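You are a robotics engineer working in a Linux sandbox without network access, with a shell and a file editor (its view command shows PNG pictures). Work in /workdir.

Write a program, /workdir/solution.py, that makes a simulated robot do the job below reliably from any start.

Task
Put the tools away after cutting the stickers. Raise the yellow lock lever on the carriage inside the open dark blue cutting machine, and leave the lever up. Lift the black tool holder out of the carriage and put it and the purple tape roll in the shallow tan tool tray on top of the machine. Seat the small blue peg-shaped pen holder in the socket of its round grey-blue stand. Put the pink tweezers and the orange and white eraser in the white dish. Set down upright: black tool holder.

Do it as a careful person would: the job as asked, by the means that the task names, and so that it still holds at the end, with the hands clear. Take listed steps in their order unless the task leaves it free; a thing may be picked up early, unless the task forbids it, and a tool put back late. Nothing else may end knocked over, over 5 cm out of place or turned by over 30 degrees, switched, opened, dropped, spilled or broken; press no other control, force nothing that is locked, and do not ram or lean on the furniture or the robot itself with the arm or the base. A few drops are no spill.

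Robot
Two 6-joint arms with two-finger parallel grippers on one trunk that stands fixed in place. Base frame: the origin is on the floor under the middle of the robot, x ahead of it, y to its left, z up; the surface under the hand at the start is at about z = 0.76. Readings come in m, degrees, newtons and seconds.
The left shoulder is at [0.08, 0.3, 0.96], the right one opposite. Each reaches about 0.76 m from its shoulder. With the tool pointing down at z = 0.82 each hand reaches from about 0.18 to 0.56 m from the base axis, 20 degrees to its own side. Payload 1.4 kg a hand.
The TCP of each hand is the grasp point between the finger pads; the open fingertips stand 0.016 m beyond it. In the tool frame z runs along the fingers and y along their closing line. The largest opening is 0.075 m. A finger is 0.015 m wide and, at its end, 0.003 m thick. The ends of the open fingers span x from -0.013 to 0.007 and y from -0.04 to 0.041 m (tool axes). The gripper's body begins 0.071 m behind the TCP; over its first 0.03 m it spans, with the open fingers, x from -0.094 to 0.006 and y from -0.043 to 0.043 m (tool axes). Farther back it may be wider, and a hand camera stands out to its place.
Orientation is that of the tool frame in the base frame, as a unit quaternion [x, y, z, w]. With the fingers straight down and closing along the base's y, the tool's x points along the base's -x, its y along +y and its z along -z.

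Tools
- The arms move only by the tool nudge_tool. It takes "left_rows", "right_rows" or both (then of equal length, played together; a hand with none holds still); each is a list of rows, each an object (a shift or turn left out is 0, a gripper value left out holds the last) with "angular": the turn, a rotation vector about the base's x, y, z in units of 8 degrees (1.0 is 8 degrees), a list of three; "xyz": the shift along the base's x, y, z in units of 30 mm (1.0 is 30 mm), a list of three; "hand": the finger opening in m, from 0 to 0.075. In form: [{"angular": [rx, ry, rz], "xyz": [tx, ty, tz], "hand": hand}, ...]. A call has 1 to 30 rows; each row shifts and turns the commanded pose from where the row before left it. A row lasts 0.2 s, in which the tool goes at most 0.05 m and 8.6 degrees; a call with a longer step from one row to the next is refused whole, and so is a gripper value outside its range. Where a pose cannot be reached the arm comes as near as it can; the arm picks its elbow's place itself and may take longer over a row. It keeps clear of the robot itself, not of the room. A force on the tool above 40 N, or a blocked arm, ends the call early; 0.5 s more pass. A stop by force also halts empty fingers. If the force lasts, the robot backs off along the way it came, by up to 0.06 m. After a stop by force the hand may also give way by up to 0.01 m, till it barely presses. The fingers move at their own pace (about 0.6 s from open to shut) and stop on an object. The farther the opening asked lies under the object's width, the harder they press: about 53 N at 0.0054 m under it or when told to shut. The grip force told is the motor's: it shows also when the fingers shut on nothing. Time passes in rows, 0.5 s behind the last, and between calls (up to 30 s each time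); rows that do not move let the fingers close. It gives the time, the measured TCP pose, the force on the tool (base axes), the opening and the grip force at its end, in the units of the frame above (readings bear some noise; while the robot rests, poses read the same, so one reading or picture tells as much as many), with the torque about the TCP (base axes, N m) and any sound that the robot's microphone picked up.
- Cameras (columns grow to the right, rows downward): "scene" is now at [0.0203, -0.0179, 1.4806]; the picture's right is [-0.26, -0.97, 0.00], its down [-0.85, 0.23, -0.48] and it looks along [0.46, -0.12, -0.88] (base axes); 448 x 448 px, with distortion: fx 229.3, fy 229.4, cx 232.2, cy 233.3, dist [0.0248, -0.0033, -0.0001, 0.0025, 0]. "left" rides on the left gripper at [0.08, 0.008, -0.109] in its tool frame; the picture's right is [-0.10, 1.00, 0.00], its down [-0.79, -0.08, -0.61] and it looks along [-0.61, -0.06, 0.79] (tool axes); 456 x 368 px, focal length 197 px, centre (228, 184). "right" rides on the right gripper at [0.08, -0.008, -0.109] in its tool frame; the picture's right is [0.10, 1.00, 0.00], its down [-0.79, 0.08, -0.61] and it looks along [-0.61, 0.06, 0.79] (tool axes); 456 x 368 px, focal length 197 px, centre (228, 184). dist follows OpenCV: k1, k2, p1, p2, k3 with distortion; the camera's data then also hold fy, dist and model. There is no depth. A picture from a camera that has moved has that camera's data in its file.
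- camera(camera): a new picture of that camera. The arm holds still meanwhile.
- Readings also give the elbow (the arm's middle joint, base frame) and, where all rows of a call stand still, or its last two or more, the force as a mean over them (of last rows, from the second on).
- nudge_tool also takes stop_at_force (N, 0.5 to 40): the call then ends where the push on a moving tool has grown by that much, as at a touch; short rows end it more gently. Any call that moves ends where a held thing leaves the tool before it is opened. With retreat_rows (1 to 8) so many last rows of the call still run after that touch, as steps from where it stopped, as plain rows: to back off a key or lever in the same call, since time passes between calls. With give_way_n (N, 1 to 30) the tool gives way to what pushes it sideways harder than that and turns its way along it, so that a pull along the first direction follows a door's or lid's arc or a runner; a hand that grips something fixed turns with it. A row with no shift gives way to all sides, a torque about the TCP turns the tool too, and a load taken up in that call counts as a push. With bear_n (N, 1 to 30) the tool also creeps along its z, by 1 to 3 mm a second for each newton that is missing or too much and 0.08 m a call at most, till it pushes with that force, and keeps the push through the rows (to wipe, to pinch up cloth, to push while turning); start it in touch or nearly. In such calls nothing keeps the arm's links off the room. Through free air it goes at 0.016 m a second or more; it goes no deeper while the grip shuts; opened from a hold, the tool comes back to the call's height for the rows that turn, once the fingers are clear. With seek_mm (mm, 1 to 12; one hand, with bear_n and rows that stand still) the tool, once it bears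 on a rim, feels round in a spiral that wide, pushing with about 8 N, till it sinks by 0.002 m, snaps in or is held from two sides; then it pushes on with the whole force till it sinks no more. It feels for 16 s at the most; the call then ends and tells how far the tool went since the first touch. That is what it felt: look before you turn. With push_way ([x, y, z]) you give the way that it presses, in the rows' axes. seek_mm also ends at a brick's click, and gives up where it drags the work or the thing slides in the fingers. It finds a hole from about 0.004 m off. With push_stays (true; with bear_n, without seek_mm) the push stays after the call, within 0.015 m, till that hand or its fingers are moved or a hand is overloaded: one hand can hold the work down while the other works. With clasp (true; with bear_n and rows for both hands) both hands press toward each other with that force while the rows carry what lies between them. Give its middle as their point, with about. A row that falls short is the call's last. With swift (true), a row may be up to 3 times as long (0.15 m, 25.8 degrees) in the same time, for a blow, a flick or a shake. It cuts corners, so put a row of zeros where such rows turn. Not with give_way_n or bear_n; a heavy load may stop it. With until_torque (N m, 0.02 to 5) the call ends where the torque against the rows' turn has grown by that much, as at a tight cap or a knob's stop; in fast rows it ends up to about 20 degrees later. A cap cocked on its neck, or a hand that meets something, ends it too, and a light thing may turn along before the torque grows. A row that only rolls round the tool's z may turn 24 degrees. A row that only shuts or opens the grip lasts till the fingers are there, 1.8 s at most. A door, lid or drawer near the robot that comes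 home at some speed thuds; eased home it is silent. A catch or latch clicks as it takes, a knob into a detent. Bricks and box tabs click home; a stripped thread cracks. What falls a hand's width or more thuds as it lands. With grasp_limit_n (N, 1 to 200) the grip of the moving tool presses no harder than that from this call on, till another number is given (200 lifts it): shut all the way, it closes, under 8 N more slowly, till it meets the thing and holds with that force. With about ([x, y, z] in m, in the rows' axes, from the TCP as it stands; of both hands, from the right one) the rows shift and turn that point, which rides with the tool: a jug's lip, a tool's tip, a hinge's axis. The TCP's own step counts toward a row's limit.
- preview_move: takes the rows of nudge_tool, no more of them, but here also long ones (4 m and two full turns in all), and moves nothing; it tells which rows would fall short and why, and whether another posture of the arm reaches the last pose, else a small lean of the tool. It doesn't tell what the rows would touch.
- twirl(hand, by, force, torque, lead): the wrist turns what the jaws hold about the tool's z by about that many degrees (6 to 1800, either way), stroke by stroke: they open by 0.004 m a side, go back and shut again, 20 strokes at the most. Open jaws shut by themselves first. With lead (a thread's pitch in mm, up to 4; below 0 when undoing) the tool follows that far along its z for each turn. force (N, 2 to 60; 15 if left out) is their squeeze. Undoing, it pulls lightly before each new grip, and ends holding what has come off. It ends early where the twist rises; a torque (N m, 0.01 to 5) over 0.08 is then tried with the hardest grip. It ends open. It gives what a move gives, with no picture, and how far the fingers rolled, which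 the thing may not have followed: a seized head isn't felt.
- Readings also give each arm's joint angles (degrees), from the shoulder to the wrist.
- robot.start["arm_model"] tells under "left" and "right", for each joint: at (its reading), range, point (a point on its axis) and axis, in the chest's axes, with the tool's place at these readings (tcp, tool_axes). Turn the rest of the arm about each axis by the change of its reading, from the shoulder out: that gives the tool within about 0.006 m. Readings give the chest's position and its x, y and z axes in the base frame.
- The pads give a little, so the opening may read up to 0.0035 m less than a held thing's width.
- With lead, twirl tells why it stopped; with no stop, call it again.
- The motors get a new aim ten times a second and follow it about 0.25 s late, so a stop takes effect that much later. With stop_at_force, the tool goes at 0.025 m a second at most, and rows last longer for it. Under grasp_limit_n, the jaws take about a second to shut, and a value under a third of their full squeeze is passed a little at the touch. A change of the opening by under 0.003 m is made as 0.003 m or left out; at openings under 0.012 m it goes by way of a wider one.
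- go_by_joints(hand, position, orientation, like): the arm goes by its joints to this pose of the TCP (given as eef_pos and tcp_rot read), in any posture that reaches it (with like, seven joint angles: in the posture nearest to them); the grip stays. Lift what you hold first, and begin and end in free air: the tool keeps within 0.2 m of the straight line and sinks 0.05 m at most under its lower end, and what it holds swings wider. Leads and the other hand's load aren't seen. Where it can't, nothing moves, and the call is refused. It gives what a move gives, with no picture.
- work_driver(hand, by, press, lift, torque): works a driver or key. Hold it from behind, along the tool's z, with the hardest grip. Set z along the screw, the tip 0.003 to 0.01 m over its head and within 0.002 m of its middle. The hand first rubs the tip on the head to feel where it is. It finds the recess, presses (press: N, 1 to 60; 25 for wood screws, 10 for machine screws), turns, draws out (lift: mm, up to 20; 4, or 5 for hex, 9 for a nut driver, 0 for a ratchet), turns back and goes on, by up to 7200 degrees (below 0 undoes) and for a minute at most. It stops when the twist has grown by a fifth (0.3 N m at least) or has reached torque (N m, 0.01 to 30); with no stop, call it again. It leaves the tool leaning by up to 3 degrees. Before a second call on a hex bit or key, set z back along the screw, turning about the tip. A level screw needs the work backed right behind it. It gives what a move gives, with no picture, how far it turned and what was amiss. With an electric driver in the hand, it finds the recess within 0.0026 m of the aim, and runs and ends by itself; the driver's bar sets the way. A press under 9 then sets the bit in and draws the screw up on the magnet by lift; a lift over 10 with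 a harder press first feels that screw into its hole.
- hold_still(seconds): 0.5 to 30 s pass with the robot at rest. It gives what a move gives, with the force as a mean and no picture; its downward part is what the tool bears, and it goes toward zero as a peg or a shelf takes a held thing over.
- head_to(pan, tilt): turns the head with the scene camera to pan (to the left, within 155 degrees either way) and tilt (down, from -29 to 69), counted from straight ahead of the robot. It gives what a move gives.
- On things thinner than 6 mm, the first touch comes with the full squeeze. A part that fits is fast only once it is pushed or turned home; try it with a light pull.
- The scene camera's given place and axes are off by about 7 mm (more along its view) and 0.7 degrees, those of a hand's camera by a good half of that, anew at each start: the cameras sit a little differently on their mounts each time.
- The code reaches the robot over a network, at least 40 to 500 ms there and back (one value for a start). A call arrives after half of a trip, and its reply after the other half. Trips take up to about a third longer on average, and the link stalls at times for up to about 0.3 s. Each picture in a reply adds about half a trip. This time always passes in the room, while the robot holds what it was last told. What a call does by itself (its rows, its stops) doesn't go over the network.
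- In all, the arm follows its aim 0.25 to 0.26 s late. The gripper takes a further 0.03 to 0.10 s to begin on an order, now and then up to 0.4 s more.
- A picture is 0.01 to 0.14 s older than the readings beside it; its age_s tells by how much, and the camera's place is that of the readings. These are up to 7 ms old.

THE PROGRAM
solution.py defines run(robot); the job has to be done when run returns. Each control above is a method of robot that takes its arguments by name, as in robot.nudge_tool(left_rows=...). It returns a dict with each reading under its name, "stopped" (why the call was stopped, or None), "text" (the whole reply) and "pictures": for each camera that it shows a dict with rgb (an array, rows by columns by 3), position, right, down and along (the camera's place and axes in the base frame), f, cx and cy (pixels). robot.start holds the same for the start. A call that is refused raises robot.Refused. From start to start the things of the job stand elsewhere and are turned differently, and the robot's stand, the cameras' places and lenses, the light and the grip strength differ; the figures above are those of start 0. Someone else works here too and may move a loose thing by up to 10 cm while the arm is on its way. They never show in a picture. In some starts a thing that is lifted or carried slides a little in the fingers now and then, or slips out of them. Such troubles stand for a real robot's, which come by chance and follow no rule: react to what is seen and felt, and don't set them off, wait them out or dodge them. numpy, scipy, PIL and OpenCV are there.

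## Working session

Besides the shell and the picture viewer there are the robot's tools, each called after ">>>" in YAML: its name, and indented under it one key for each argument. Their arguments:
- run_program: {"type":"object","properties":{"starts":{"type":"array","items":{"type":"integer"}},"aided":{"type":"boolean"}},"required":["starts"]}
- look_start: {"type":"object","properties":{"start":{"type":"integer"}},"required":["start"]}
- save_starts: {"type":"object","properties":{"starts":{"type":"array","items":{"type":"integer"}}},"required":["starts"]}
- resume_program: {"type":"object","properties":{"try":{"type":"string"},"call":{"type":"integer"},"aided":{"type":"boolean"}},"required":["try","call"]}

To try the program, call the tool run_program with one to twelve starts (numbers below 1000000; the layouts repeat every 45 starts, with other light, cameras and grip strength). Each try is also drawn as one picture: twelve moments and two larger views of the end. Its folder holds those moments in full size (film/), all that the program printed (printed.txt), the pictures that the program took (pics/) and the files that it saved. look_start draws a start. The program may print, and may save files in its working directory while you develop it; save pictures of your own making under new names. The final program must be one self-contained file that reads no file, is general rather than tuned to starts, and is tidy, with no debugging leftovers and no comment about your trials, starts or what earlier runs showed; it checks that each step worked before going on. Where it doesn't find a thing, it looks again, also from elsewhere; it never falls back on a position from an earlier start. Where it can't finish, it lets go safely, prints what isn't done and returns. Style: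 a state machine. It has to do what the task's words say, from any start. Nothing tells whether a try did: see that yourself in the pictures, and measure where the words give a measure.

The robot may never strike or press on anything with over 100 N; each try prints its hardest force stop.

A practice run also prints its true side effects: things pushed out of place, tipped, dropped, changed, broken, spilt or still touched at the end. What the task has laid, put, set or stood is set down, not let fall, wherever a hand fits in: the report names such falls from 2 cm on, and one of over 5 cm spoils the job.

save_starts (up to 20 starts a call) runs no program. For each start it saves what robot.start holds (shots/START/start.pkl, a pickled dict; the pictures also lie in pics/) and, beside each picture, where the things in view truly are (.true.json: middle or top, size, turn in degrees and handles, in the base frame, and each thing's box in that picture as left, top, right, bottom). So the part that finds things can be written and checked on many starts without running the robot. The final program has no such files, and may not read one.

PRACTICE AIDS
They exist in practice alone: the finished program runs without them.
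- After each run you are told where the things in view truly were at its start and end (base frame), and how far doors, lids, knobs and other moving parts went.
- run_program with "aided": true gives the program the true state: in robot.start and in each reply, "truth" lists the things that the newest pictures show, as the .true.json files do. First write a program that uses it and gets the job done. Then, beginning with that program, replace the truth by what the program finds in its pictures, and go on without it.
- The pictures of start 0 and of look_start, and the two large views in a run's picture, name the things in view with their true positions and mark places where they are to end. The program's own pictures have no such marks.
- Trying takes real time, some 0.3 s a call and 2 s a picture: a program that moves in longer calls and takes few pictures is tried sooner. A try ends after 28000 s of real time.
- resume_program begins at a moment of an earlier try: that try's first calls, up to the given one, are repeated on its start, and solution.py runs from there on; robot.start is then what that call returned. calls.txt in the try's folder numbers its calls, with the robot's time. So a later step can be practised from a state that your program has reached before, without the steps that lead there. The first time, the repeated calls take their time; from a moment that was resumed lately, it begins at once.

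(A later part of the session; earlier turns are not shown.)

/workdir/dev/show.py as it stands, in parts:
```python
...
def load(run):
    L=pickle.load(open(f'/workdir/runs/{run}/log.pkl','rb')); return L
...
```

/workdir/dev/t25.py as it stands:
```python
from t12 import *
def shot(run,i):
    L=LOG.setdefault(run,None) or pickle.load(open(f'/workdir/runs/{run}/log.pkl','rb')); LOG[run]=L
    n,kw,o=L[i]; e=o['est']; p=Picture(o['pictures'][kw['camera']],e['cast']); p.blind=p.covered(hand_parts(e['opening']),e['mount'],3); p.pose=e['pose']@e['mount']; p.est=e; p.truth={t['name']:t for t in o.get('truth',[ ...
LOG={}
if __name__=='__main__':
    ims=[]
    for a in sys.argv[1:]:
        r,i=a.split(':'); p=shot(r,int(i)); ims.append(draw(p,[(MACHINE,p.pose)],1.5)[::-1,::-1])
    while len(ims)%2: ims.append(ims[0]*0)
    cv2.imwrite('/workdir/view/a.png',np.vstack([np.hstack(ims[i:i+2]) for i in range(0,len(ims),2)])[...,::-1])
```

```bash
cd /workdir && sed -n 330,640p src/p7*.py; cat dev/tail.py
```

```text
            return self.survey
        if arm.holds():
            if self.room() < 0.02:
                arm.retreat(raised(arm, arm.pose, 0.025), 0.03)
            return self.carry if self.tries[kind] % 3 and self.tries[kind] < MOST_TRIES else self.put_aside
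        if arm.load:
            place, arm.load = (arm.pose @ arm.load.pose)[:3, 3], None
            if not (kind is HOLDER and apart(place, self.holder_in_sleeve().middle) < 0.005):
                self.lose(kind, place * [1, 1, 0] + TABLE * UP)
        if self.room() < 0.03:
            arm.retreat(withdrawn(arm.pose, 0.035), 0.03)
        return self.survey

    def give_up(self):
        """Sets what is still held down on whatever lies below it."""
        with suppress(Setback, self.robot.Refused):
            if self.arm and self.arm.holds():
                self.arm.touch_down(self.arm.pose, 0.3)
                self.let_go()
            for arm in self.arms:
                self.park(arm)

    # seeing

    def place_head_camera(self, picture):
        """Gives the head camera's picture its pose in the machine's frame; tells if that worked."""
        if not self.located:
            base = find_machine(picture)
            if base is None:
                return False
            for arm in self.arms:
                arm.base = base
            x, y, _ = apply(inverse(base), [-0.15, 0, 0])
            self.direction, self.located = np.arctan2(y, x) / DEG, True
        match = search(MACHINE, picture, self.arms[0].base @ picture.pose, doubt_of(0.7, 8), SLEEVE)
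        picture.pose = match.camera
        return match.score > 0.5

    def views(self, point, count):
        """Up to so many pictures of the point and the machine from well above, each from another side."""
        arm = self.arm
        poses, costs = viewpoints(arm, point, self.obstacles())
        for _ in range(count + 3):
            if not count or costs.min() == np.inf:
                return
            best = poses[costs.argmin()]
            self.travel(best)
            if not arm.load and arm.opening < 0.04:
                arm.fingers(0.075)
            picture = arm.look()
            costs += 5 * alike(poses, best)
            if arm.oriented:
                count -= 1
                yield picture

    def glances(self, point):
        """Pictures of a point under the hand, stepping aside in case the load hides it."""
        arm, hovering = self.arm, self.arm.pose
        yield arm.look()
        if arm.load:
            with suppress(Setback):
                self.travel(moved(hovering, 0.05 * unit(np.cross(hovering[:3, 1], UP)) + 0.02 * UP))
                yield arm.look()
        yield from self.views(point, 2)

    def notice(self, kind, picture):
        """Brings the thing's place up to date by the picture; tells if that shows the thing."""
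        if CONTAINERS.get(kind) is DISH:
            picture = self.beside_dish(picture)
        known = self.things.get(kind)
        followed = known and known.refined(picture)
        seen = followed
        if not (followed and known.exact and followed.score > 0.85):
            seen = self.likeliest(kind, picture) or followed
            if followed and known.exact and (not seen.exact or seen.score < followed.score):
                seen = followed
        if seen is None:
            return False
        if known and known.exact and not seen.exact and seen.pose[:3, 0] @ known.pose[:3, 0] < -0.9:
            seen = Sighting(kind, seen.pose @ frame(yawed(180)), seen.floor, seen.score)
        if not (known and known.exact) or seen.exact or seen.differs(known, 0.015):
            self.things[kind] = seen
        trace_thing(self, seen)  # dev
        return True

    def beside_dish(self, picture):
        return picture.without([apply(self.things[DISH].pose, DISH.points)]) if DISH in self.things else picture

    def likeliest(self, kind, picture):
        """The best sighting of the thing by its colour, given where it and the other things were; or None."""
        known = self.things.get(kind)
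        expected = known.middle if known else self.last_places.get(kind)
        others = [thing for thing in self.things.values()
                  if kind not in (thing.kind, CONTAINERS.get(thing.kind))]

        def merit(sighting):
            if any(apart(sighting.middle, other.middle) < 0.02 and other.score > sighting.score for other in others):
                return 0
            if expected is None:
                return sighting.score - 0.3 * (sighting.middle[0] > -0.03 or sighting.floor != TABLE)
            return sighting.score - 2 * max(apart(sighting.middle, expected) - 0.12, 0)

        best = max((seen for seen in sightings(kind, picture) if not picture.grazes(seen.middle)),
                   key=merit, default=None)
        if not (best and merit(best) > (0.5 if known else kind.least)): trace("  not seen", kind.name, best and "%.2f %s" % (best.score, best.middle * 1e3))  # dev
        return best if best and merit(best) > (0.5 if known else kind.least) else None

    def find(self, kind, pictures):
        """Goes through the pictures until one shows the thing; if none does, the thing is missing."""
        if not any(self.notice(kind, picture) for picture in pictures):
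            self.lose(kind)
            raise Setback(f"lost sight of the {kind.name}")

    def lose(self, kind, place=None):
        known = self.things.pop(kind, None)
        if known or place is not None:
            self.last_places[kind] = known.middle if place is None else place

    def has_moved(self, earlier, tolerance):
        return self.things[earlier.kind].differs(earlier, tolerance)

    def holder_in_sleeve(self):
        return Sighting(HOLDER, frame(origin=SLEEVE + [0, self.carriage, 0]), SLEEVE[2], 1)

    def find_carriage(self):
        """A close picture of the carriage, from which its place along the rail is measured."""
        picture = self.arm.look()
        camera = moved(picture.pose, [0, -self.carriage, 0])
        match = search(CARRIAGE, picture, camera, doubt_of(0, (0, 5, 1)), SLEEVE)
        if match.score > 0.45:
            self.carriage -= match.twist[4]
        trace("  carriage %.2f %d %.1f" % (match.score, match.count, self.carriage * 1e3))  # dev
        if HOLDER in self.things and self.things[HOLDER].in_sleeve:
            self.things[HOLDER] = self.holder_in_sleeve()
        return picture

    def measure_lever(self):
        """The lever's angle. If the lever is not in front of the hand, the next try goes to where it shows."""
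        picture = self.find_carriage()
        angle = lever_angle(picture, self.carriage)
        trace("lever angle", angle, lever_place(picture))  # dev
        if angle is None:
            place = lever_place(picture)
            if place is not None and abs(place[1] - LEVER_PIVOT[1] - self.carriage) > 0.03:
                self.carriage = place[1] - LEVER_PIVOT[1]
            raise Setback("the lock lever can't be seen")
        self.lever = angle
        return angle

    def is_placed(self, kind, picture):
        """Whether the picture shows the thing where it belongs."""
        if kind is HOLDER:
            place = self.things[kind].middle if kind in self.things else self.last_places[kind]
            return in_tray(place) and stands_in_tray(picture, place)
        if kind is TAPE:
            return any(in_tray(seen.middle) and seen.score > 0.5
                       for seen in sightings(kind, picture, level(TRAY_FLOOR)))
        container = CONTAINERS[kind]
        if container not in self.things:
            return False
        self.notice(container, picture)
        if container is DISH:
            return seen_in_dish(kind, picture, self.things[DISH])
        return any(apart(seen.middle, self.things[STAND].middle) < 0.007 and seen.upright
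                   for seen in sightings(kind, picture, level(TABLE + 4 * MM)))

    # planning

    def obstacles(self, at_goal=False):
        """All that the hand must keep clear of, apart from the thing that it is to handle."""
        left_out = [self.chore] + [TWEEZERS] * (at_goal and self.chore is ERASER and TWEEZERS in self.done)
        return (FURNITURE + [block(*extent, self.arms[0].base) for extent in ROBOT_STAND]
                + [row for kind, thing in self.things.items() if kind not in left_out for row in prisms(thing)])

    def nearest_arm(self, place):
        return min(self.arms, key=lambda arm: apart(arm.shoulder, place))

    def spare_places(self, lying):
        """Places to put the thing down on its way, and the cost of taking it on from each."""
        kind = self.chore
        poses = spare_poses(kind, self.things, lying)
        if CONTAINERS.get(kind) not in (None, *self.things):
            return poses, np.zeros(len(poses))
        return poses, onward_costs(self.arms, kind, poses, goals(kind, self.things),
                                   self.obstacles(), self.obstacles(True))

    def direct_plan(self):
        kind = self.chore
        return plan_grasp(self.arms, self.things[kind], GRIPS[kind], goals(kind, self.things),
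                          self.obstacles(), self.obstacles(True), self.failures[kind])

    def best_plan(self):
        """The direct plan, or one by way of a spare place; a toppled peg goes there lying."""
        thing, obstacles = self.things[self.chore], self.obstacles()
        plans = [self.direct_plan()]
        if plans[0] is None or not thing.upright and plans[0].cost > AWKWARD:
            plans.append(plan_grasp(self.arms, thing, GRIPS[self.chore] if thing.upright else COLLAR_GRIPS,
                                    self.spare_places(not thing.upright), obstacles, obstacles,
                                    self.failures[self.chore]))
        trace("costs", [plan and round(float(plan.cost), 1) for plan in plans])  # dev
        return min(filter(None, plans), key=lambda plan: plan.cost, default=None)

    def grasp_pose(self):
        return self.things[self.chore].pose @ self.plan.tool

    def surroundings(self, arm):
        """The spheres that cover the hand and its load, and all that they can run into."""
        spheres, obstacles = hand_spheres(arm, arm.opening), self.obstacles()
        if arm.load:
            return np.r_[spheres, arm.load.spheres()], obstacles
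        return spheres, obstacles + (prisms(self.things[self.chore]) if self.chore in self.things else [])

    def room(self):
        return gaps(self.arm.pose, *self.surroundings(self.arm)).min()

    # moving

    def use(self, arm, place=None):
        """Changes over to this arm; given a place, makes sure that it has its bearings near there."""
        if self.arm and self.arm is not arm:
            self.park(self.arm)
        self.arm = arm
        if place is not None and not arm.oriented and not list(self.views(place, 1)):
            raise Setback(f"the {arm.side} hand's camera doesn't find the machine")

    def travel(self, pose):
        arm = self.arm
        if np.linalg.norm(twist_between(arm.pose, pose)) < 0.02:
            return
        arm.swing(*plan_route(arm, arm.reach(pose, arm.facing(pose)), *self.surroundings(arm)))
        trace("  travelled", describe(pose), pose[:3, 3] * 1e3, fmt(pose, arm.pose))  # dev

    def park(self, arm):
        """Takes the arm aside, out of the head camera's view of the work."""
        heading = arm.sign * (65 + max(0, arm.sign * self.direction))
        place = apply(arm.chest, arm.hubs[0]) * [1, 1, 0] + yawed(heading) @ [0.29, 0, 1.0]
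        pose = frame(aim(heading, 10), place)
        angles = arm.solve(pose, arm.facing(arm.base @ pose), arm.as_read)[0]
        if abs(angles - arm.angles).max() > 15 * DEG:
            arm.swing(*(plan_route(arm, angles, *self.surroundings(arm)) if self.located else [angles]))

    def hover(self, targets):
        """Takes the load over the best of the targets; tells if there is one within reach."""
        self.check_grip()
        self.release = plan_release(self.arm, self.arm.load, targets, self.obstacles(True))[1]
        if self.release is not None:
            self.travel(raised(self.arm, self.release, 0.045))
            self.check_grip()
        return self.release is not None

    def sink_onto(self, pose):
        """Sinks until the fingertips touch, which should be at about this pose."""
        self.arm.glide(moved(pose, 6 * MM * UP), speed=0.025)
        self.arm.settle(moved(pose, 6 * MM * UP), 1.5 * MM)
        self.arm.touch_down(pose, 0.011)

    def close_on_thing(self):
        arm, load = self.arm, self.plan.load
        trace("  closing", fmt(self.grasp_pose(), arm.pose))  # dev
        arm.fingers(0, load.grip.force)
        trace("  closed %.1f" % (arm.opening * 1e3), fmt(self.grasp_pose(), arm.pose))  # dev
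        if not load.grip.fits(arm.opening):
            self.failures[self.chore].append(arm.pose)
            arm.fingers(load.grip.opening)
            if self.things[self.chore].in_sleeve:
                self.lose(HOLDER)
            raise Setback(f"the fingers did not get the {self.chore.name}")
        arm.load = load

    def check_grip(self):
        if not self.arm.holds():
            raise Setback(f"the fingers have lost the {self.chore.name}")

    def descend(self):
        """Sinks from hovering and sets the load down."""
        arm, near = self.arm, moved(self.release, 0.008 * UP)
        arm.glide(near, speed=0.04)
        if self.chore in (HOLDER, PEN):
            arm.look()
        arm.settle(near, 1.2 * MM)
        self.lay_down(0.008)

    def lay_down(self, beyond):
        """Sinks until the load is borne, and lets go of it."""
        arm = self.arm
        self.check_grip()
        arm.touch_down(self.release, beyond)
        pose = self.release @ arm.load.pose
        self.things[self.chore] = Sighting(self.chore, pose, apply(pose, self.chore.points)[:, 2].min(), 0.5, True)
        self.let_go()

    def let_go(self):
        """Opens the fingers without a jerk and draws them away."""
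        arm, grip = self.arm, self.arm.load.grip
        arm.relax()
        arm.load = None
        arm.fingers(min(grip.width + (0.022 if self.chore in (HOLDER, PEN) else 0.008), 0.075))
        arm.retreat(withdrawn(arm.pose, 0.02), 0.03)
        arm.retreat(withdrawn(arm.pose, 0.03), 0.06)


def run(robot):
    Job(robot).run()


# ---- development only
import pickle as _pickle, time as _time
np.set_printoptions(precision=1, suppress=True, linewidth=170)
_R = None
NAMES = {HOLDER:'contour holder',TAPE:'washi tape',PEN:'pen holder',TWEEZERS:'craft tweezers',ERASER:'eraser',STAND:'holder stand',DISH:'sorting dish'}
class _Rec:
    def __init__(s, robot):
        s._r=robot; s.start=robot.start; s.Refused=robot.Refused; s.L=[('start',{},robot.start)]; s.truth={}; s.t=0; s.M=None; s.old=[]
        import os
        if os.path.exists('/workdir/dev/replay.txt'):
            r,n=open('/workdir/dev/replay.txt').read().split(); s.old=_pickle.load(open(f'/workdir/runs/{r}/log.pkl','rb'))[:int(n)+1]; s.start=s.old[0][2]; s.L=[s.old[0]]
        s.note(s.start); s.out=open('out.txt','w'); s.job=None
    def note(s,o):
        s.fresh=[]
        for t in o.get('truth',[]) or []:
            if 'centre' in t or 'centre' not in s.truth.get(t['name'],{}): s.truth[t['name']]=t; s.fresh.append(t['name'])
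        h=s.truth.get('craft plotter')
        if h and 'centre' in h and s.M is None:
            a=np.radians(h['yaw']+90); s.M=frame(yawed(h['yaw']+90),np.array([*h['centre'][:2],0])-yawed(h['yaw']+90)@[.032,0,0])
    def fault(s,n,kw):
        import os,json
        if 'faults' not in s.__dict__:
            F=json.load(open('/workdir/dev/faults.json')) if os.path.exists('/workdir/dev/faults.json') else {}
            s.faults=dict(F.get(os.getcwd().split('start')[-1].split('/')[0],F.get('any',{})))
        a=s.job and s.job.arm
        if n=='nudge_tool' and a and a.load and a.load.kind.name in s.faults:
            k=a.load.kind.name; s.faults[k]-=1
            if s.faults[k]<=0:
                R=kw[a.side+'_rows']; R=R[:max(1,int(round(len(R)*(1+s.faults.pop(k)))))]
                s._r.nudge_tool(**{a.side+'_rows':R})
                s._r.nudge_tool(**{a.side+'_rows':[{'hand':min(.075,a.opening+.02)},{},{}]}); o=s._r.nudge_tool(**{a.side+'_rows':[{'hand':0.},{},{},{}]})
                trace('INJECT drop',k,apply(a.base,o[a.side+'_eef_pos'])*1e3); o['stopped']='dropped'
                return o
        return getattr(s._r,n)(**kw)
    def __getattr__(s,n):
        def f(**kw):
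            if len(s.L)<len(s.old):
                assert s.old[len(s.L)][0]==n,(len(s.L),n,s.old[len(s.L)][0]); o=s.old[len(s.L)][2]
                if isinstance(o,str): s.L.append((n,kw,o)); raise s.Refused(o)
            else:
                try: o=s.fault(n,kw)
                except s.Refused as e: s.L.append((n,kw,str(e))); raise
            s.L.append((n,kw,o)); s.note(o); s.t=o.get('t',s.t)
            if 'heard' in o.get('text',''): trace('  heard',o['text'].split('heard')[1][:60].strip())
            if n=='camera' and s.job and s.job.arm and s.job.arm.side==kw['camera']:
                a=s.job.arm; o['est']=dict(mount=a.mount,load=a.load and (a.load.kind.name,a.load.pose),cast=a.cast,pose=a.pose,opening=a.opening)
                if a.load and NAMES[a.load.kind] in s.fresh and s.M is not None:
                    t=s.truth[NAMES[a.load.kind]]; P=a.pose@a.load.pose; e=Sighting(a.load.kind,P,0,0).middle-apply(inverse(s.M),t['centre'])
                    trace('  load err',e*1e3,'tilt est %.1f true'%np.degrees(np.arccos(min(1,P[2,2]))),t['tilt'],'w %.1f'%(a.opening*1e3))
            return o
        return f
def trace(*a):
    if _R: print('%3d %4.0f'%(len(_R.L)-1,_R.t),*a,file=_R.out,flush=True)
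def note_look(a,p):
    if _R and 'est' in _R.L[-1][2]: _R.L[-1][2]['est'].update(pose=a.pose,sure=p.sure,load=a.load and (a.load.kind.name,a.load.pose))
def note_move(a):
    if _R and a.load and NAMES[a.load.kind] in _R.fresh and _R.M is not None and 'centre' in _R.truth[NAMES[a.load.kind]]:
        t=_R.truth[NAMES[a.load.kind]]; P=a.pose@a.load.pose; e=np.r_[a.pose[:3,:3].T@(apply(inverse(_R.M),t['centre'])-Sighting(a.load.kind,P,0,0).middle)*1e3,t['tilt']-np.degrees(np.arccos(min(1,P[2,2])))]
        if abs(e-getattr(a.load,"was",0)).max()>6: trace('  SLIDE? tool xyz, tilt',e,'w %.1f'%(a.opening*1e3))
        a.load.was=e
def fmt(a,b): return twist_between(a,b)*([1/DEG]*3+[1e3]*3)
def describe(P):
    z=P[:3,2]; h=np.degrees(np.arctan2(-P[0,1],P[1,1])); l=np.degrees(np.arctan2(z[:2]@[np.cos(h*DEG),np.sin(h*DEG)],-z[2])); return '%.0f/%.0f'%(h,l)+('/r%.0f'%np.degrees(np.arcsin(P[2,1])) if abs(P[2,1])>.05 else '')
def trace_thing(job,s):
    t=_R.truth.get(NAMES[s.kind]) if _R else None; e=''
    if t and _R.M is not None and ('centre' in t or 'top' in t): e='err %s'%((s.middle-apply(inverse(_R.M),t.get('centre',t.get('top'))))[:2]*1e3)
    trace('  saw',s.kind.name,'%.2f'%s.score+'*'*s.exact,np.round(s.middle*1e3).astype(int),'hd %.0f'%heading_of(s.pose),'' if s.upright else 'LYING',e)
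def drill(job,name,count,seed=0):
    import os
    kind=[k for k in CHORES if k.name==name][0]; rng=np.random.default_rng(int(os.getcwd().split('start')[-1].split('/')[0])+seed)
    real=job.choose; left=[count]; home=[]
    if kind is not HOLDER: job.done={LEVER,*CHORES}-{kind}
    def topple():
        job.chore=kind; job.done.discard(kind); job.tries.clear(); job.failures.clear(); left[0]-=1; th=job.things[kind]
        for _ in range(300):
            if kind is HOLDER:
                p=np.array([(-.03,rng.uniform(-.05,.1),.792),(rng.uniform(-.19,-.07),rng.uniform(-.05,.2),COVER_TOP),(rng.uniform(-.19,-.07),rng.uniform(-.05,.2),COVER_TOP),(.07,rng.uniform(.03,.17),TRAY_FLOOR)][rng.integers(4)]); break
            p=(home[0]+yawed(rng.uniform(0,360))@[rng.uniform(.02,.09),0,0])*[1,1,0]+TABLE*UP
            if -.335<p[0] and (p[0]<-.24 or abs(p[1])>.27+.038*(p[0]>-.1)) and all(apart(p,o.middle)>.045+o.kind.radius for o in job.things.values() if o.kind is not kind): break
        plan=None
        while plan is None:
            T=frame(turn(yawed(rng.uniform(0,360))@[rng.uniform(18,30)*DEG,0,0]),p+rng.uniform(.008,.025)*UP)@frame(yawed(np.arange(0,360,10)))
            plan=plan_grasp(job.arms,th,PEG_GRIPS,(T,np.zeros(36)),job.obstacles(),job.obstacles(),[])
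        job.plan=plan; job.use(plan.arm,th.middle); job.travel(raised(job.arm,job.grasp_pose(),.06)); job.arm.look()
        if th.in_sleeve: job.extract()
        else:
            job.arm.fingers(.04); job.arm.glide(job.grasp_pose(),speed=.04); job.arm.look(); job.arm.settle(job.grasp_pose()); job.close_on_thing(); job.arm.glide(moved(job.arm.pose,.045*UP),speed=.03)
        job.hover((T,np.zeros(36))); job.arm.glide(job.release,speed=.04); job.arm.load=None; job.arm.fingers(.06); job.arm.retreat(withdrawn(job.arm.pose,.05),.06)
        trace('INJECT topple',p*1e3); job.lose(kind,p)
        return job.survey
    def choose():
        if kind in job.things and not home: home.append(job.things[kind].middle)
        if kind is HOLDER:
            job.done|=set(CHORES)-{kind}
            if LEVER not in job.done: return real()
        if left[0] and kind in job.things and (kind in job.done or left[0]==count and job.things[kind].upright):
            if kind is PEN and kind in job.done:
                s=job.things[STAND].pose[:3,3]; job.things[PEN]=Sighting(PEN,frame(origin=s+4*MM*UP),TABLE+4*MM,1,True)
            return topple
        return real()
    job.choose=choose; job.run()
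def run(robot):
    global _R
    _R=_Rec(robot); t0=_time.process_time()
    try:
        _R.job=Job(_R)
        import json,os
        F=json.load(open('/workdir/dev/faults.json'))
        if 'drill' in F: drill(_R.job,*F['drill'])
        else: _R.job.run()
    except Exception:
        import traceback; trace(traceback.format_exc()); raise
    finally:
        trace('cpu %.0f'%(_time.process_time()-t0))
        if _R.M is not None:
            for k,n in NAMES.items():
                t=_R.truth.get(n,{})
                if 'centre' in t: trace('last',n,np.round(apply(inverse(_R.M),t['centre'])*1e3),t.get('tilt'))
        _pickle.dump(_R.L,open('log.pkl','wb'))
```

```bash
cd /workdir && ls dev && cat dev/t26.py && cat dev/t60.py && cat dev/pics.py && cat dev/sum.sh dev/g.sh && du -sh runs && nproc
```

```text
__pycache__
arm.py
ba.py
ba2.py
ba4.pkl
build.py
core.py
data.py
dish.pkl
ed.py
f.sh
faults.json
g.sh
grip.py
grip2.py
harness.py
holder.pkl
hough.py
jan.py
kin.py
lag.npy
lib.py
mach.py
model.pkl
mont.py
mounts.pkl
ortho.py
pics.py
reach.py
rows.pkl
rows2.pkl
rp.py
sfm.py
show.py
sim.py
sum.sh
t1.py
t10.py
t11.py
t12.py
t13.py
t14.py
t15.py
t16.py
t17.py
t18.py
t19.py
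t2.py
t20.py
t21.py
t22.py
t23.py
t24.py
t25.py
t26.py
t27.py
t28.py
t29.py
t3.py
t30.py
t31.py
t32.py
t33.py
t34.py
t35.py
t36.py
t4.py
t40.py
t41.py
t42.py
t43.py
t44.py
t45.py
t46.py
t47.py
t48.py
t49.py
t5.py
t50.py
t51.py
t52.py
t53.py
t54.py
t6.py
t60.py
t61.py
t62.py
t7.py
t8.py
t9.py
tab.py
tail.py
truth.py
vis.py
from t25 import *
RUNS=['015_start12','015_start2','015_start25','015_start4']
def cases(kinds,held=False,far=.26):
    for r in RUNS:
        shot(r,[i for i,l in enumerate(pickle.load(open(f'/workdir/runs/{r}/log.pkl','rb'))) if l[0]=='camera' and 'est' in l[2]][0])
        for i,(n,kw,o) in enumerate(LOG[r]):
            if n!='camera' or 'est' not in o or 'sure' not in o['est']: continue
            e=o['est']; T={t['name']:t for t in o.get('truth',[])}
            for k in kinds:
                t=T.get(NAMES[k]); ld=e['load'] and e['load'][0]==k.name
                if not t or 'centre' not in t or bool(ld)!=held: continue
                p=shot(r,i); c=apply(p.B,t['centre'])
                if np.linalg.norm(c-p.pose[:3,3])<far and (held or c[2]<.79) and p.shows(p.pixels(c[None],p.pose),0)[0] or held: yield r[4:],i,k,p,c,t
def refine(s,p,contrast,doubt):
    cam=inverse(s.pose)@p.pose; mid=apply(inverse(s.pose),s.middle)
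    m=Match(Outline(s.kind.parts,contrast),p,cam,doubt,mid,reaches=(4,3,2,2))
    return Sighting(s.kind,p.pose@inverse(m.camera),s.floor,s.score),m
C={TAPE:(0,0,.25),PEN:(0,0,.35),ERASER:(0,.4,-.3),DISH:(.7,0,0),STAND:(0,-.15,.15)}
if __name__=='__main__':
  for k in (TAPE,PEN,ERASER,STAND,DISH):
    print(k.name)
    n=0
    for r,i,k,p,c,t in cases([k],far=.2 if k is not DISH else .3):
        if not p.est['sure']: continue
        if p.est['load']: p.blind|=p.covered([q for kk in K.values() if kk.name==p.est['load'][0] for q in kk.parts],inverse(p.est['load'][1])@p.est['mount'],4)
        P=p.pose; out=[]
        for dz in (0,.007,-.007):
            p.pose=moved(P,dz*UP); S=[s for s in sightings(k,p) if apart(s.middle,c)<.05]
            if not S: out.append('none'); continue
            s2,m=refine(S[0],p,C[k],doubt_of((0,0,3 if k is ERASER else 0),(5,5,5)) if S[0].upright else doubt_of(1,5))
            al=unit((c-P[:3,3])*[1,1,0]); f=lambda s:'%4.1f %4.1f'%((s.middle-c)@al*1e3,((s.middle-c)[2]-dz)*1e3)
            out.append(f(S[0])+' > '+f(s2)+' (%.2f)'%m.score)
        n+=1
        if n<=9: print(' ',r,i,'el %.0f'%np.degrees(np.arcsin(unit(P[:3,3]-c)[2])),' | '.join(out))
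import glob,re,numpy as np
from collections import defaultdict
R=defaultdict(list)
for f in sorted(glob.glob('runs/02[0-9]_start*/out.txt')):
    hd=lean=None; state=None; seq=[]
    for l in open(f):
        m=re.search(r'travelled (-?\d+)/(-?\d+)',l)
        if m: hd,lean=int(m[1]),int(m[2])
        m=re.search(r'== (\w+)',l)
        if m: state=m[1]
        m=re.search(r'saw (.*?) ([\d.]+)(\*?) .*?(LYING)? err \[\s*(\S+)\s+(\S+?)\s*\]',l)
        if m and m[3] and state in('grasp','seat','approach','carry') and hd is not None:
            e=np.array([float(m[5]),float(m[6])]); c,s=np.cos(np.radians(hd)),np.sin(np.radians(hd))
            if np.hypot(*e)<15: R[(m[1]+('L' if m[4] else ''),state,min(max(lean//12*12,12),48))].append((e@[c,s],e@[-s,c]))
for k in sorted(R):
    a=np.array(R[k])
    if len(a)>=1: print('%-14s %-9s lean>=%2d n=%3d along mean %5.1f sd %4.1f max %4.1f | side mean %5.1f sd %4.1f'%(*k,len(a),a[:,0].mean(),a[:,0].std(),abs(a[:,0]).max(),a[:,1].mean(),a[:,1].std()))
import sys,cv2,numpy as np,glob
# pics.py RUN n n n ... : pictures by file number
ims=[]
for n in sys.argv[2:]:
    f=glob.glob(f'/workdir/runs/{sys.argv[1]}/pics/{int(n):03d}_*.png')[0]; im=cv2.imread(f); im=(255*(im/255.)**.7).astype('uint8')
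    if 'scene' not in f: im=im[::-1,::-1].copy()
    im=cv2.resize(im,(456,368)); cv2.putText(im,n,(3,14),0,.45,(0,255,255)); ims.append(im)
while len(ims)%3: ims.append(ims[0]*0)
cv2.imwrite('/workdir/view/a.png',np.vstack([np.hstack(ims[i:i+3]) for i in range(0,len(ims),3)]))
# usage: sum.sh RUNPREFIX
for d in /workdir/runs/$1_start*; do echo "--- ${d##*/}: $(grep -h "SETBACK\|INJECT\|SLIDE\|resync\|heard\|Error\|cpu\|== put_aside\|== hunt" $d/out.txt | sed 's/  */ /g; s/SLIDE? tool xyz, tilt/SL/; s/^ //' | cut -d' ' -f1,3- | cut -c1-90 | tr '\n' ';' | cut -c1-${2:-700})"; done
# usage: g.sh RUN name : compact story of one thing
grep -h "saw $2\|plan \|SETBACK\|INJECT\|closed\|load err\|== seat\|== put_aside\|not seen $2\|SLIDE\|== hunt\|== drag" /workdir/runs/$1/out.txt | sed "s/$2//; s/  */ /g; s/^ //; s/\[ /[/g; s/LYING/L/; s/tilt est//; s/ saw//" | cut -d' ' -f1,3- | sed 's/closed \([0-9.]*\).*/closed \1/' | awk -v a=${3:-0} -v b=${4:-9999} '$1>=a&&$1<=b' | cut -c1-75
3.6G	runs
2
```

```bash
cd /workdir && for s in 1 12 25 34; do echo "== $s"; grep -E "LYING|INJECT|SETBACK|closed|plan " runs/031_start$s/out.txt | cut -c1-130 | head -70; done
```

```text
== 1
 10   27   saw pen holder 0.82 [-167  348  775] hd -154 LYING 
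 12   34 plan left 1:-30/26
 21   50   closed 16.4 [ 0.2 -0.3  0.2  0.6  0.4  0.2]
 54  123   closed 16.4 [-0.   0.1 -0.  -0.5 -0.7 -0.5]
 59  136 INJECT topple [-253.3  341.6  760. ]
 62  144   saw pen holder 0.82 [-209  375  775] hd -153 LYING err [4.4 0.7]
 64  151   saw pen holder 0.76 [-210  374  772] hd 7 LYING err [2.8 0.3]
 64  151 plan left 4:7/25
 66  158   saw pen holder 0.78 [-203  375  775] hd -174 LYING err [9.8 1.4]
 66  158 plan left 5:6/11
 68  165   saw pen holder 0.80 [-212  373  772] hd 12 LYING err [ 1.2 -0.9]
 68  165 plan left 4:12/25
 70  172   saw pen holder 0.75 [-203  375  775] hd -170 LYING err [9.7 1.4]
 70  172 plan left 5:10/11
 72  179   saw pen holder 0.76* [-213  373  772] hd 14 LYING err [ 0.4 -1.1]
 72  179 SETBACK can't pin down the place of the pen holder
 75  187   saw pen holder 0.80 [-207  371  775] hd -132 LYING err [ 6.4 -3.4]
 77  194   saw pen holder 0.77 [-211  373  772] hd 9 LYING err [ 2.  -0.6]
 77  194 plan left 4:9/25
 79  201   saw pen holder 0.77 [-204  375  775] hd -172 LYING err [9.1 0.6]
 79  201 plan left 5:7/11
 81  208   saw pen holder 0.76* [-213  373  772] hd 15 LYING err [ 0.5 -1.1]
 81  208 plan left 4:15/25
 83  215   saw pen holder 0.73* [-212  374  772] hd 11 LYING err [ 0.7 -0.3]
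 86  219   saw pen holder 0.82 [-209  374  772] hd 9 LYING err [4.5 0.4]
 88  225   closed 25.9 [-0.1 -0.1 -0.1 -0.1 -0.7  0.1]
102  256   saw pen holder 0.88 [-314  364  772] hd -65 LYING err [-3.7  0.9]
104  263   saw pen holder 0.84* [-308  362  771] hd -64 LYING err [ 1.9 -1.1]
104  263 plan left 2:-62/-22/r10
106  269   saw pen holder 1.00* [-312  363  774] hd -63 LYING err [-2.   0.3]
109  273   saw pen holder 0.94* [-312  363  772] hd -63 LYING err [-2.  -0.1]
113  280   closed 16.4 [ 0.  -0.2  0.1  0.1  0.7  0. ]
145  354   closed 16.4 [ 0.1 -0.   0.1 -0.4  0.7 -0.7]
150  370 INJECT topple [-236.1  384.1  760. ]
155  385   saw pen holder 0.79* [-207  410  774] hd -127 LYING err [ 0.8 -0.6]
155  385 plan left 6:53/11
157  394   saw pen holder 0.78* [-209  413  774] hd -127 LYING err [-0.9  2.3]
160  398   saw pen holder 0.77* [-209  412  775] hd -127 LYING err [-1.1  1.4]
163  405   closed 25.9 [ 0.  -0.1 -0.1  0.3  0.1 -0.5]
177  439   saw pen holder 0.90 [-314  364  772] hd -65 LYING err [-3.6  0.9]
179  445   saw pen holder 0.74* [-308  364  772] hd -62 LYING err [2.1 0.6]
179  445 plan left 2:-59/-22/r10
181  451   saw pen holder 1.00* [-312  365  774] hd -59 LYING err [-1.5  1.7]
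184  455   saw pen holder 1.00* [-312  366  773] hd -59 LYING err [-2.2  2.9]
186  460   closed 16.4 [-0.  -0.1 -0.1 -0.3  0.9 -1.1]
220  538   closed 16.4 [ 0.1  0.2  0.1 -0.6  0.7 -1.1]
225  554 INJECT topple [-165.7  290.4  760. ]
228  561   saw pen holder 0.85 [-73 314 772] hd 180 LYING err [ 0.1 -3. ]
230  568   saw pen holder 0.85* [-71 317 774] hd 14 LYING err [ 2.2 -0.3]
230  568 plan left 5:11/40/r-10
232  577   saw pen holder 0.85* [-75 317 777] hd 12 LYING err [-1.9  0.3]
235  581   saw pen holder 0.77* [-74 317 776] hd 11 LYING err [-1.3 -0. ]
242  593   closed 25.9 [ 0.1 -0.4  0.1  1.1 -0.3  1. ]
256  622   saw pen holder 0.89 [-311  355  775] hd -56 LYING err [-1.5 -3.8]
258  629   saw pen holder 0.85* [-309  358  772] hd 143 LYING err [ 1.4 -1. ]
258  629 plan left 2:-37/41
260  633   saw pen holder 1.00* [-308  357  770] hd 143 LYING err [ 1.8 -2.2]
263  637   saw pen holder 0.93* [-308  355  770] hd 143 LYING err [ 1.9 -3.9]
266  642   closed 16.4 [-0.2 -0.1  0.2 -0.6  0.3  0. ]
304  728   closed 16.4 [-0.  -0.1 -0.1  0.2  0.  -0.4]
309  743 INJECT topple [-195.1  356.5  760. ]
312  750   saw pen holder 0.70 [-181  385  775] hd -144 LYING err [2.3 6.9]
314  756   saw pen holder 0.81* [-183  375  772] hd 57 LYING err [ 0.1 -2.6]
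314  756 plan left 5:52/-13/r-19
316  762   saw pen holder 0.85* [-184  376  772] hd 56 LYING err [-1.4 -1.7]
319  766   saw pen holder 1.00* [-186  377  776] hd 56 LYING err [-3.1 -1. ]
325  775   closed 16.4 [-0.2  0.4  0.   0.6  0.1  0.4]
== 12
 22   54   closed 16.6 [ 0.   0.2 -0.1 -1.6 -0.2 -0.5]
 27   66 INJECT topple [-316.2  238.5  760. ]
 31   76   saw pen holder 0.76 [-288  233  772] hd -29 LYING err [-3.1  2.2]
 33   84   saw pen holder 0.88 [-283  230  772] hd -24 LYING err [ 2.3 -0.7]
 33   84 plan left 6:-19/-10/r19
 35   91   saw pen holder 0.95* [-286  232  772] hd -28 LYING err [-0.7  0.9]
 38   96   saw pen holder 1.00* [-287  232  774] hd -28 LYING err [-2.1  0.7]
 47  109   closed 16.4 [ 0.1 -0.1 -0.1  0.5 -1.   0.9]
 86  196   closed 16.4 [ 0.2 -0.1  0.2  0.4 -0.1 -0.1]
 91  208 INJECT topple [-307.6  218.7  760. ]
 95  219   saw pen holder 0.84 [-302  206  775] hd 150 LYING err [-3.3 -0.3]
 98  228   saw pen holder 0.82* [-300  207  772] hd -44 LYING err [-0.8  0.9]
 98  228 plan left 4:-42/-13/r10
100  235   saw pen holder 0.88* [-301  207  772] hd -45 LYING err [-1.8  1. ]
103  239   saw pen holder 0.94* [-301  207  772] hd -46 LYING err [-1.6  0.9]
110  250   closed 16.6 [-0.1  0.2  0.1 -0.7  1.  -0.3]
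142  325   closed 16.4 [ 0.1 -0.1  0.  -0.3  0.5 -0.6]
147  338 INJECT topple [-286.   175.9  760. ]
150  346   saw pen holder 0.63 [-266  195  772] hd 66 LYING err [-0.8  1.2]
153  356   saw pen holder 0.80* [-263  193  772] hd 78 LYING err [ 2. -1.]
153  356 plan left 2:75/-25/r-10
155  362   saw pen holder 0.86* [-265  198  775] hd -122 LYING err [-0.5  4.1]
155  362 plan left 5:60/-4/r-10
157  369   saw pen holder 0.83* [-265  194  775] hd -123 LYING err [-0.5 -0.3]
160  373   saw pen holder 0.80* [-265  194  774] hd -123 LYING err [-0.2 -0.3]
162  380   closed 26.0 [ 0.  -0.1 -0.1 -0.3 -0.5 -0.4]
177  415   saw pen holder 0.80 [-311  357  772] hd -69 LYING err [-2.2  0.8]
179  421   saw pen holder 0.81 [-309  355  772] hd -63 LYING err [ 0.4 -0.9]
179  421 plan left 2:-57/-22/r10
181  426   saw pen holder 1.00* [-311  358  773] hd -62 LYING err [-2.   1.9]
184  430   saw pen holder 1.00* [-311  358  771] hd -62 LYING err [-1.7  2.2]
188  437   closed 16.4 [-0.  -0.1 -0.  -0.1 -0.7  0.4]
221  512   closed 16.4 [-0.1  0.1  0.1  0.1 -0.3  0.5]
226  524 INJECT topple [-290.3  214.1  760. ]
230  535   saw pen holder 0.79 [-332  110  772] hd 90 LYING err [ 1.  -0.3]
233  546   saw pen holder 0.82* [-332  109  774] hd -110 LYING err [ 1.5 -0.7]
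233  546 plan left 5:70/-14
235  557   saw pen holder 0.82* [-333  109  775] hd -112 LYING err [-0.2 -0.5]
238  562   saw pen holder 0.80* [-333  110  775] hd -112 LYING err [ 0.3 -0.3]
240  568   closed 25.7 [ 0.2  0.   0.1  0.6  0.5 -1.6]
260  608   saw pen holder 0.77 [-313  360  772] hd -74 LYING err [-1.9  0.6]
262  614   saw pen holder 0.78 [-311  357  772] hd -57 LYING err [ 0.2 -1.9]
262  614 plan left 2:-54/-22/r10
264  620   saw pen holder 0.94* [-312  361  773] hd -60 LYING err [-1.4  1.6]
267  624   saw pen holder 1.00* [-313  361  772] hd -59 LYING err [-1.7  1.7]
271  631   closed 16.4 [-0.2 -0.2  0.1  0.4 -0.1  0.5]
== 25
 24   51   closed 16.5 [-0.1 -0.2  0.2  1.1  0.6 -0. ]
 29   63 INJECT topple [-211.5  301.5  760. ]
 32   70   saw pen holder 0.64 [-137  290  772] hd -154 LYING err [9.5 2.1]
 34   76   saw pen holder 0.78* [-134  284  772] hd 163 LYING err [12.5 -4.1]
 34   76 plan left 2:-17/35
 36   80   saw pen holder 0.83* [-133  284  776] hd -18 LYING err [13.8 -3.7]
 36   80 plan left 3:-18/39
 38   84   saw pen holder 0.82* [-134  284  776] hd -19 LYING err [12.8 -4. ]
 41   88   saw pen holder 0.80 [-133  285  775] hd -21 LYING err [14.1 -2.7]
 46   98   closed 25.4 [-0.1  0.1 -0.  -0.2 -0.6 -0.4]
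 64  137   saw pen holder 0.91 [-299  -59  772] hd 9 LYING err [-0.7 -2.9]
 67  150   saw pen holder 0.83 [-296  -57  775] hd 17 LYING err [ 2.3 -1. ]
 67  150 plan left 7:17/64
 69  154   saw pen holder 0.74* [-297  -55  775] hd 16 LYING err [1.6 0.4]
 77  166   closed 16.5 [-0.4  0.2  0.3  0.1 -0.2 -0.1]
111  240   closed 16.5 [-0.3  0.1 -0.  -0.8 -0.2 -1. ]
116  255 INJECT topple [-190.9  368.2  760. ]
121  263   saw pen holder 0.82 [-209  352  772] hd -140 LYING err [1.4 0.5]
123  268   saw pen holder 0.83* [-209  352  772] hd -143 LYING err [1.9 0.4]
123  268 plan left 2:37/35
125  272   saw pen holder 0.84* [-201  359  774] hd 39 LYING err [9.1 8.1]
125  272 plan left 4:39/34
127  277   saw pen holder 0.94* [-209  353  773] hd -144 LYING err [1.7 1.7]
127  277 plan left 2:36/35
129  280   saw pen holder 1.00* [-208  354  773] hd -143 LYING err [2.6 2.5]
132  283   saw pen holder 0.92* [-205  358  772] hd -142 LYING err [5.2 6.1]
135  288   closed 25.1 [-0.1  0.1 -0.  -0.5 -0.5 -0.1]
136  289 SETBACK the fingers did not get the pen holder
142  302   saw pen holder 0.95* [-209  353  772] hd -142 LYING err [1.2 1.5]
142  302 plan left 5:44/51/r-19
144  307   saw pen holder 0.85* [-212  353  775] hd -135 LYING err [-1.6  1.3]
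144  307 plan left 5:48/-9/r-10
146  318   saw pen holder 0.90* [-210  354  773] hd -144 LYING err [1.  2.4]
146  318 plan left 3:31/51/r19
148  325   saw pen holder 1.00* [-203  360  770] hd -144 LYING err [7.3 8.5]
151  329   saw pen holder 0.72* [-202  359  772] hd -142 LYING err [8. 8.]
161  342   closed 25.4 [ 0.6 -0.2  0.2  1.   1.2  0.5]
162  343 SETBACK the fingers did not get the pen holder
168  358   saw pen holder 1.00* [-211  356  772] hd -145 LYING err [0.9 2.1]
168  358 plan left 5:43/36/r-29
170  362   saw pen holder 0.88* [-209  358  772] hd -148 LYING err [2.9 3.4]
173  366   saw pen holder 0.84* [-213  356  778] hd 37 LYING err [-1.8  2.3]
173  366 SETBACK someone has moved the pen holder
180  380   saw pen holder 0.95* [-209  355  775] hd 37 LYING err [2.7 1.2]
180  380 plan left 5:35/9/r-10
182  386   saw pen holder 0.89* [-209  355  775] hd 37 LYING err [2.3 1.7]
185  390   saw pen holder 0.91* [-211  355  777] hd 37 LYING err [0.5 1.4]
196  406   closed 25.7 [ 0.2 -0.1 -0.1 -0.7  1.7 -1.7]
216  444   saw pen holder 0.84* [-205  324  772] hd -39 LYING err [ 1.1 -0.2]
216  444 plan left 2:-39/35
218  447   saw pen holder 1.00* [-206  325  773] hd -39 LYING err [0.1 0.4]
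221  450   saw pen holder 1.00* [-202  323  771] hd -38 LYING err [ 4.2 -1.8]
228  460   closed 25.7 [ 0.4 -0.2 -0.4  0.8  1.  -0.3]
229  461 SETBACK the fingers did not get the pen holder
236  476   saw pen holder 0.89* [-204  326  772] hd -39 LYING err [ 1.1 -0.1]
236  476 plan left 3:144/-28/r10
239  485   saw pen holder 0.96* [-204  326  772] hd -38 LYING err [1.2 0.3]
242  489   saw pen holder 0.97* [-204  328  775] hd -37 LYING err [1.1 1.7]
253  502   closed 16.2 [ 0.   0.   0.2 -0.3  0.4  0.3]
293  584   closed 16.5 [-0.2  0.1  0.4 -0.5  0.5 -0.1]
298  597 INJECT topple [-267.7  344.1  760. ]
303  605   saw pen holder 0.85 [-251  327  772] hd -36 LYING err [-1.1  1.6]
305  610   saw pen holder 0.86 [-246  324  772] hd -34 LYING err [ 3.1 -1.4]
305  610 plan left 3:-37/-22/r-10
307  617   saw pen holder 0.92* [-254  329  777] hd -37 LYING err [-4.2  3.6]
310  621   saw pen holder 0.93* [-254  330  777] hd -37 LYING err [-4.8  5. ]
312  624   closed 16.5 [ 0.2 -0.1 -0.1 -0.2 -0.3  0.5]
347  699   closed 16.5 [ 0.3  0.1 -0.1 -0.4  0.3  0.4]
352  712 INJECT topple [-261.9  308.5  760. ]
355  718   saw pen holder 0.76 [-233  284  772] hd -38 LYING err [1.5 1.6]
== 34
 22   48   closed 0.0 [ 0.   0.   0.2 -1.2  0.1 -0.6]
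 23   49 SETBACK the fingers did not get the pen holder
 27   59   saw pen holder 0.87 [-140  313  772] hd 180 LYING err [-0.1  2.4]
 29   65   saw pen holder 0.85* [-139  310  772] hd 165 LYING err [ 1.  -0.7]
 29   65 plan left 2:-12/44/r-10
 31   69   saw pen holder 1.00* [-138  311  772] hd 167 LYING err [2.2 0.2]
 34   72   saw pen holder 0.94* [-137  312  771] hd 168 LYING err [3.2 0.6]
 39   78   closed 16.5 [-0.2 -0.  -0.1 -0.2 -0.3 -0.4]
 73  152   closed 16.5 [ 0.1  0.2 -0.1 -1.3  0.7  0.1]
 78  164 INJECT topple [-177.3  293.7  760. ]
 92  192   saw pen holder 0.78 [-156  237  772] hd 152 LYING err [11.5 -5.8]
 94  197   saw pen holder 0.79 [-159  240  772] hd 176 LYING err [ 8.7 -3. ]
 94  197 SETBACK there is no way to take the pen holder
 99  216   saw pen holder 0.75 [-156  240  772] hd 165 LYING err [12.  -2.8]
 99  216 SETBACK there is no way to take the pen holder
104  234 plan left 1:-60/26
106  238   saw pen holder 0.74 [-160  231  772] hd 118 LYING err [  8.3 -12.4]
106  238 plan left 3:116/-31/r-10
109  248 plan left 1:-70/23
112  259   saw pen holder 0.77 [-164  231  772] hd 111 LYING err [  4.2 -12. ]
112  259 plan left 3:111/-31
115  269 SETBACK can't pin down the place of the pen holder
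121  285   saw pen holder 0.76* [-156  239  772] hd 166 LYING err [11.8 -3.7]
121  285 SETBACK there is no way to take the pen holder
126  303   saw pen holder 0.79 [-155  240  772] hd 170 LYING err [12.5 -3.2]
126  303 SETBACK there is no way to take the pen holder
131  321   saw pen holder 0.79 [-155  239  772] hd 165 LYING err [12.9 -3.5]
131  321 SETBACK there is no way to take the pen holder
136  339   saw pen holder 0.77 [-158  240  772] hd 177 LYING err [10. -3.]
136  339 SETBACK there is no way to take the pen holder
141  358   saw pen holder 0.78* [-156  240  772] hd 171 LYING err [12.3 -3. ]
141  358 SETBACK there is no way to take the pen holder
```

```bash
cd /workdir && cat dev/t25.py | head -40; cat > dev/t70.py <<'EOF'
import pickle,sys,glob,numpy as np
for r in ['031_start1','031_start25']:
    L=pickle.load(open(f'/workdir/runs/{r}/log.pkl','rb'))
    last=None
    for i,(n,kw,o) in enumerate(L):
        if n=='camera':
            for t in o.get('truth',[]):
                if t['name']=='pen holder' and t.get('tilt',0)>20:
                    s=str({k:v for k,v in t.items() if k not in('box','name')})
                    if s!=last: print(r,i,s[:250])
                    last=s
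EOF
python dev/t70.py | awk 'NR%3==1' | head -20
```

```text
from t12 import *
def shot(run,i):
    L=LOG.setdefault(run,None) or pickle.load(open(f'/workdir/runs/{run}/log.pkl','rb')); LOG[run]=L
    n,kw,o=L[i]; e=o['est']; p=Picture(o['pictures'][kw['camera']],e['cast']); p.blind=p.covered(hand_parts(e['opening']),e['mount'],3); p.pose=e['pose']@e['mount']; p.est=e; p.truth={t['name']:t for t in o.get('truth',[])}; p.B=inverse(machine(layout(int(run.split('start')[1])%45))); return p
LOG={}
if __name__=='__main__':
    ims=[]
    for a in sys.argv[1:]:
        r,i=a.split(':'); p=shot(r,int(i)); ims.append(draw(p,[(MACHINE,p.pose)],1.5)[::-1,::-1])
    while len(ims)%2: ims.append(ims[0]*0)
    cv2.imwrite('/workdir/view/a.png',np.vstack([np.hstack(ims[i:i+2]) for i in range(0,len(ims),2)])[...,::-1])
031_start1 62 {'centre': [0.466, 0.374, 0.772], 'size': [0.027, 0.027, 0.05], 'yaw': -179.0, 'tilt': 73, 'foot_top_z': [0.751, 0.793]}
031_start1 102 {'centre': [0.369, 0.363, 0.772], 'size': [0.027, 0.027, 0.05], 'yaw': 145.0, 'tilt': 73, 'foot_top_z': [0.75, 0.794]}
031_start1 168 {'centre': [0.368, 0.362, 0.779], 'size': [0.027, 0.027, 0.05], 'yaw': 64.0, 'tilt': 75, 'foot_top_z': [0.756, 0.803]}
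031_start1 245 {'centre': [0.37, 0.36, 0.817], 'size': [0.027, 0.027, 0.05], 'yaw': 44.0, 'tilt': 74, 'foot_top_z': [0.794, 0.84]}
031_start1 312 {'centre': [0.496, 0.378, 0.772], 'size': [0.027, 0.027, 0.05], 'yaw': 144.0, 'tilt': 73, 'foot_top_z': [0.75, 0.794]}
031_start25 52 {'centre': [0.373, 0.283, 0.798], 'size': [0.027, 0.027, 0.05], 'yaw': -108.0, 'tilt': 151, 'foot_top_z': [0.769, 0.827]}
031_start25 140 {'centre': [0.154, 0.651, 0.772], 'size': [0.027, 0.027, 0.05], 'yaw': -159.0, 'tilt': 73, 'foot_top_z': [0.747, 0.796]}
031_start25 199 {'centre': [0.172, 0.635, 0.809], 'size': [0.027, 0.027, 0.05], 'yaw': 132.0, 'tilt': 75, 'foot_top_z': [0.787, 0.832]}
031_start25 233 {'centre': [0.176, 0.637, 0.772], 'size': [0.027, 0.027, 0.05], 'yaw': 127.0, 'tilt': 73, 'foot_top_z': [0.747, 0.796]}
```

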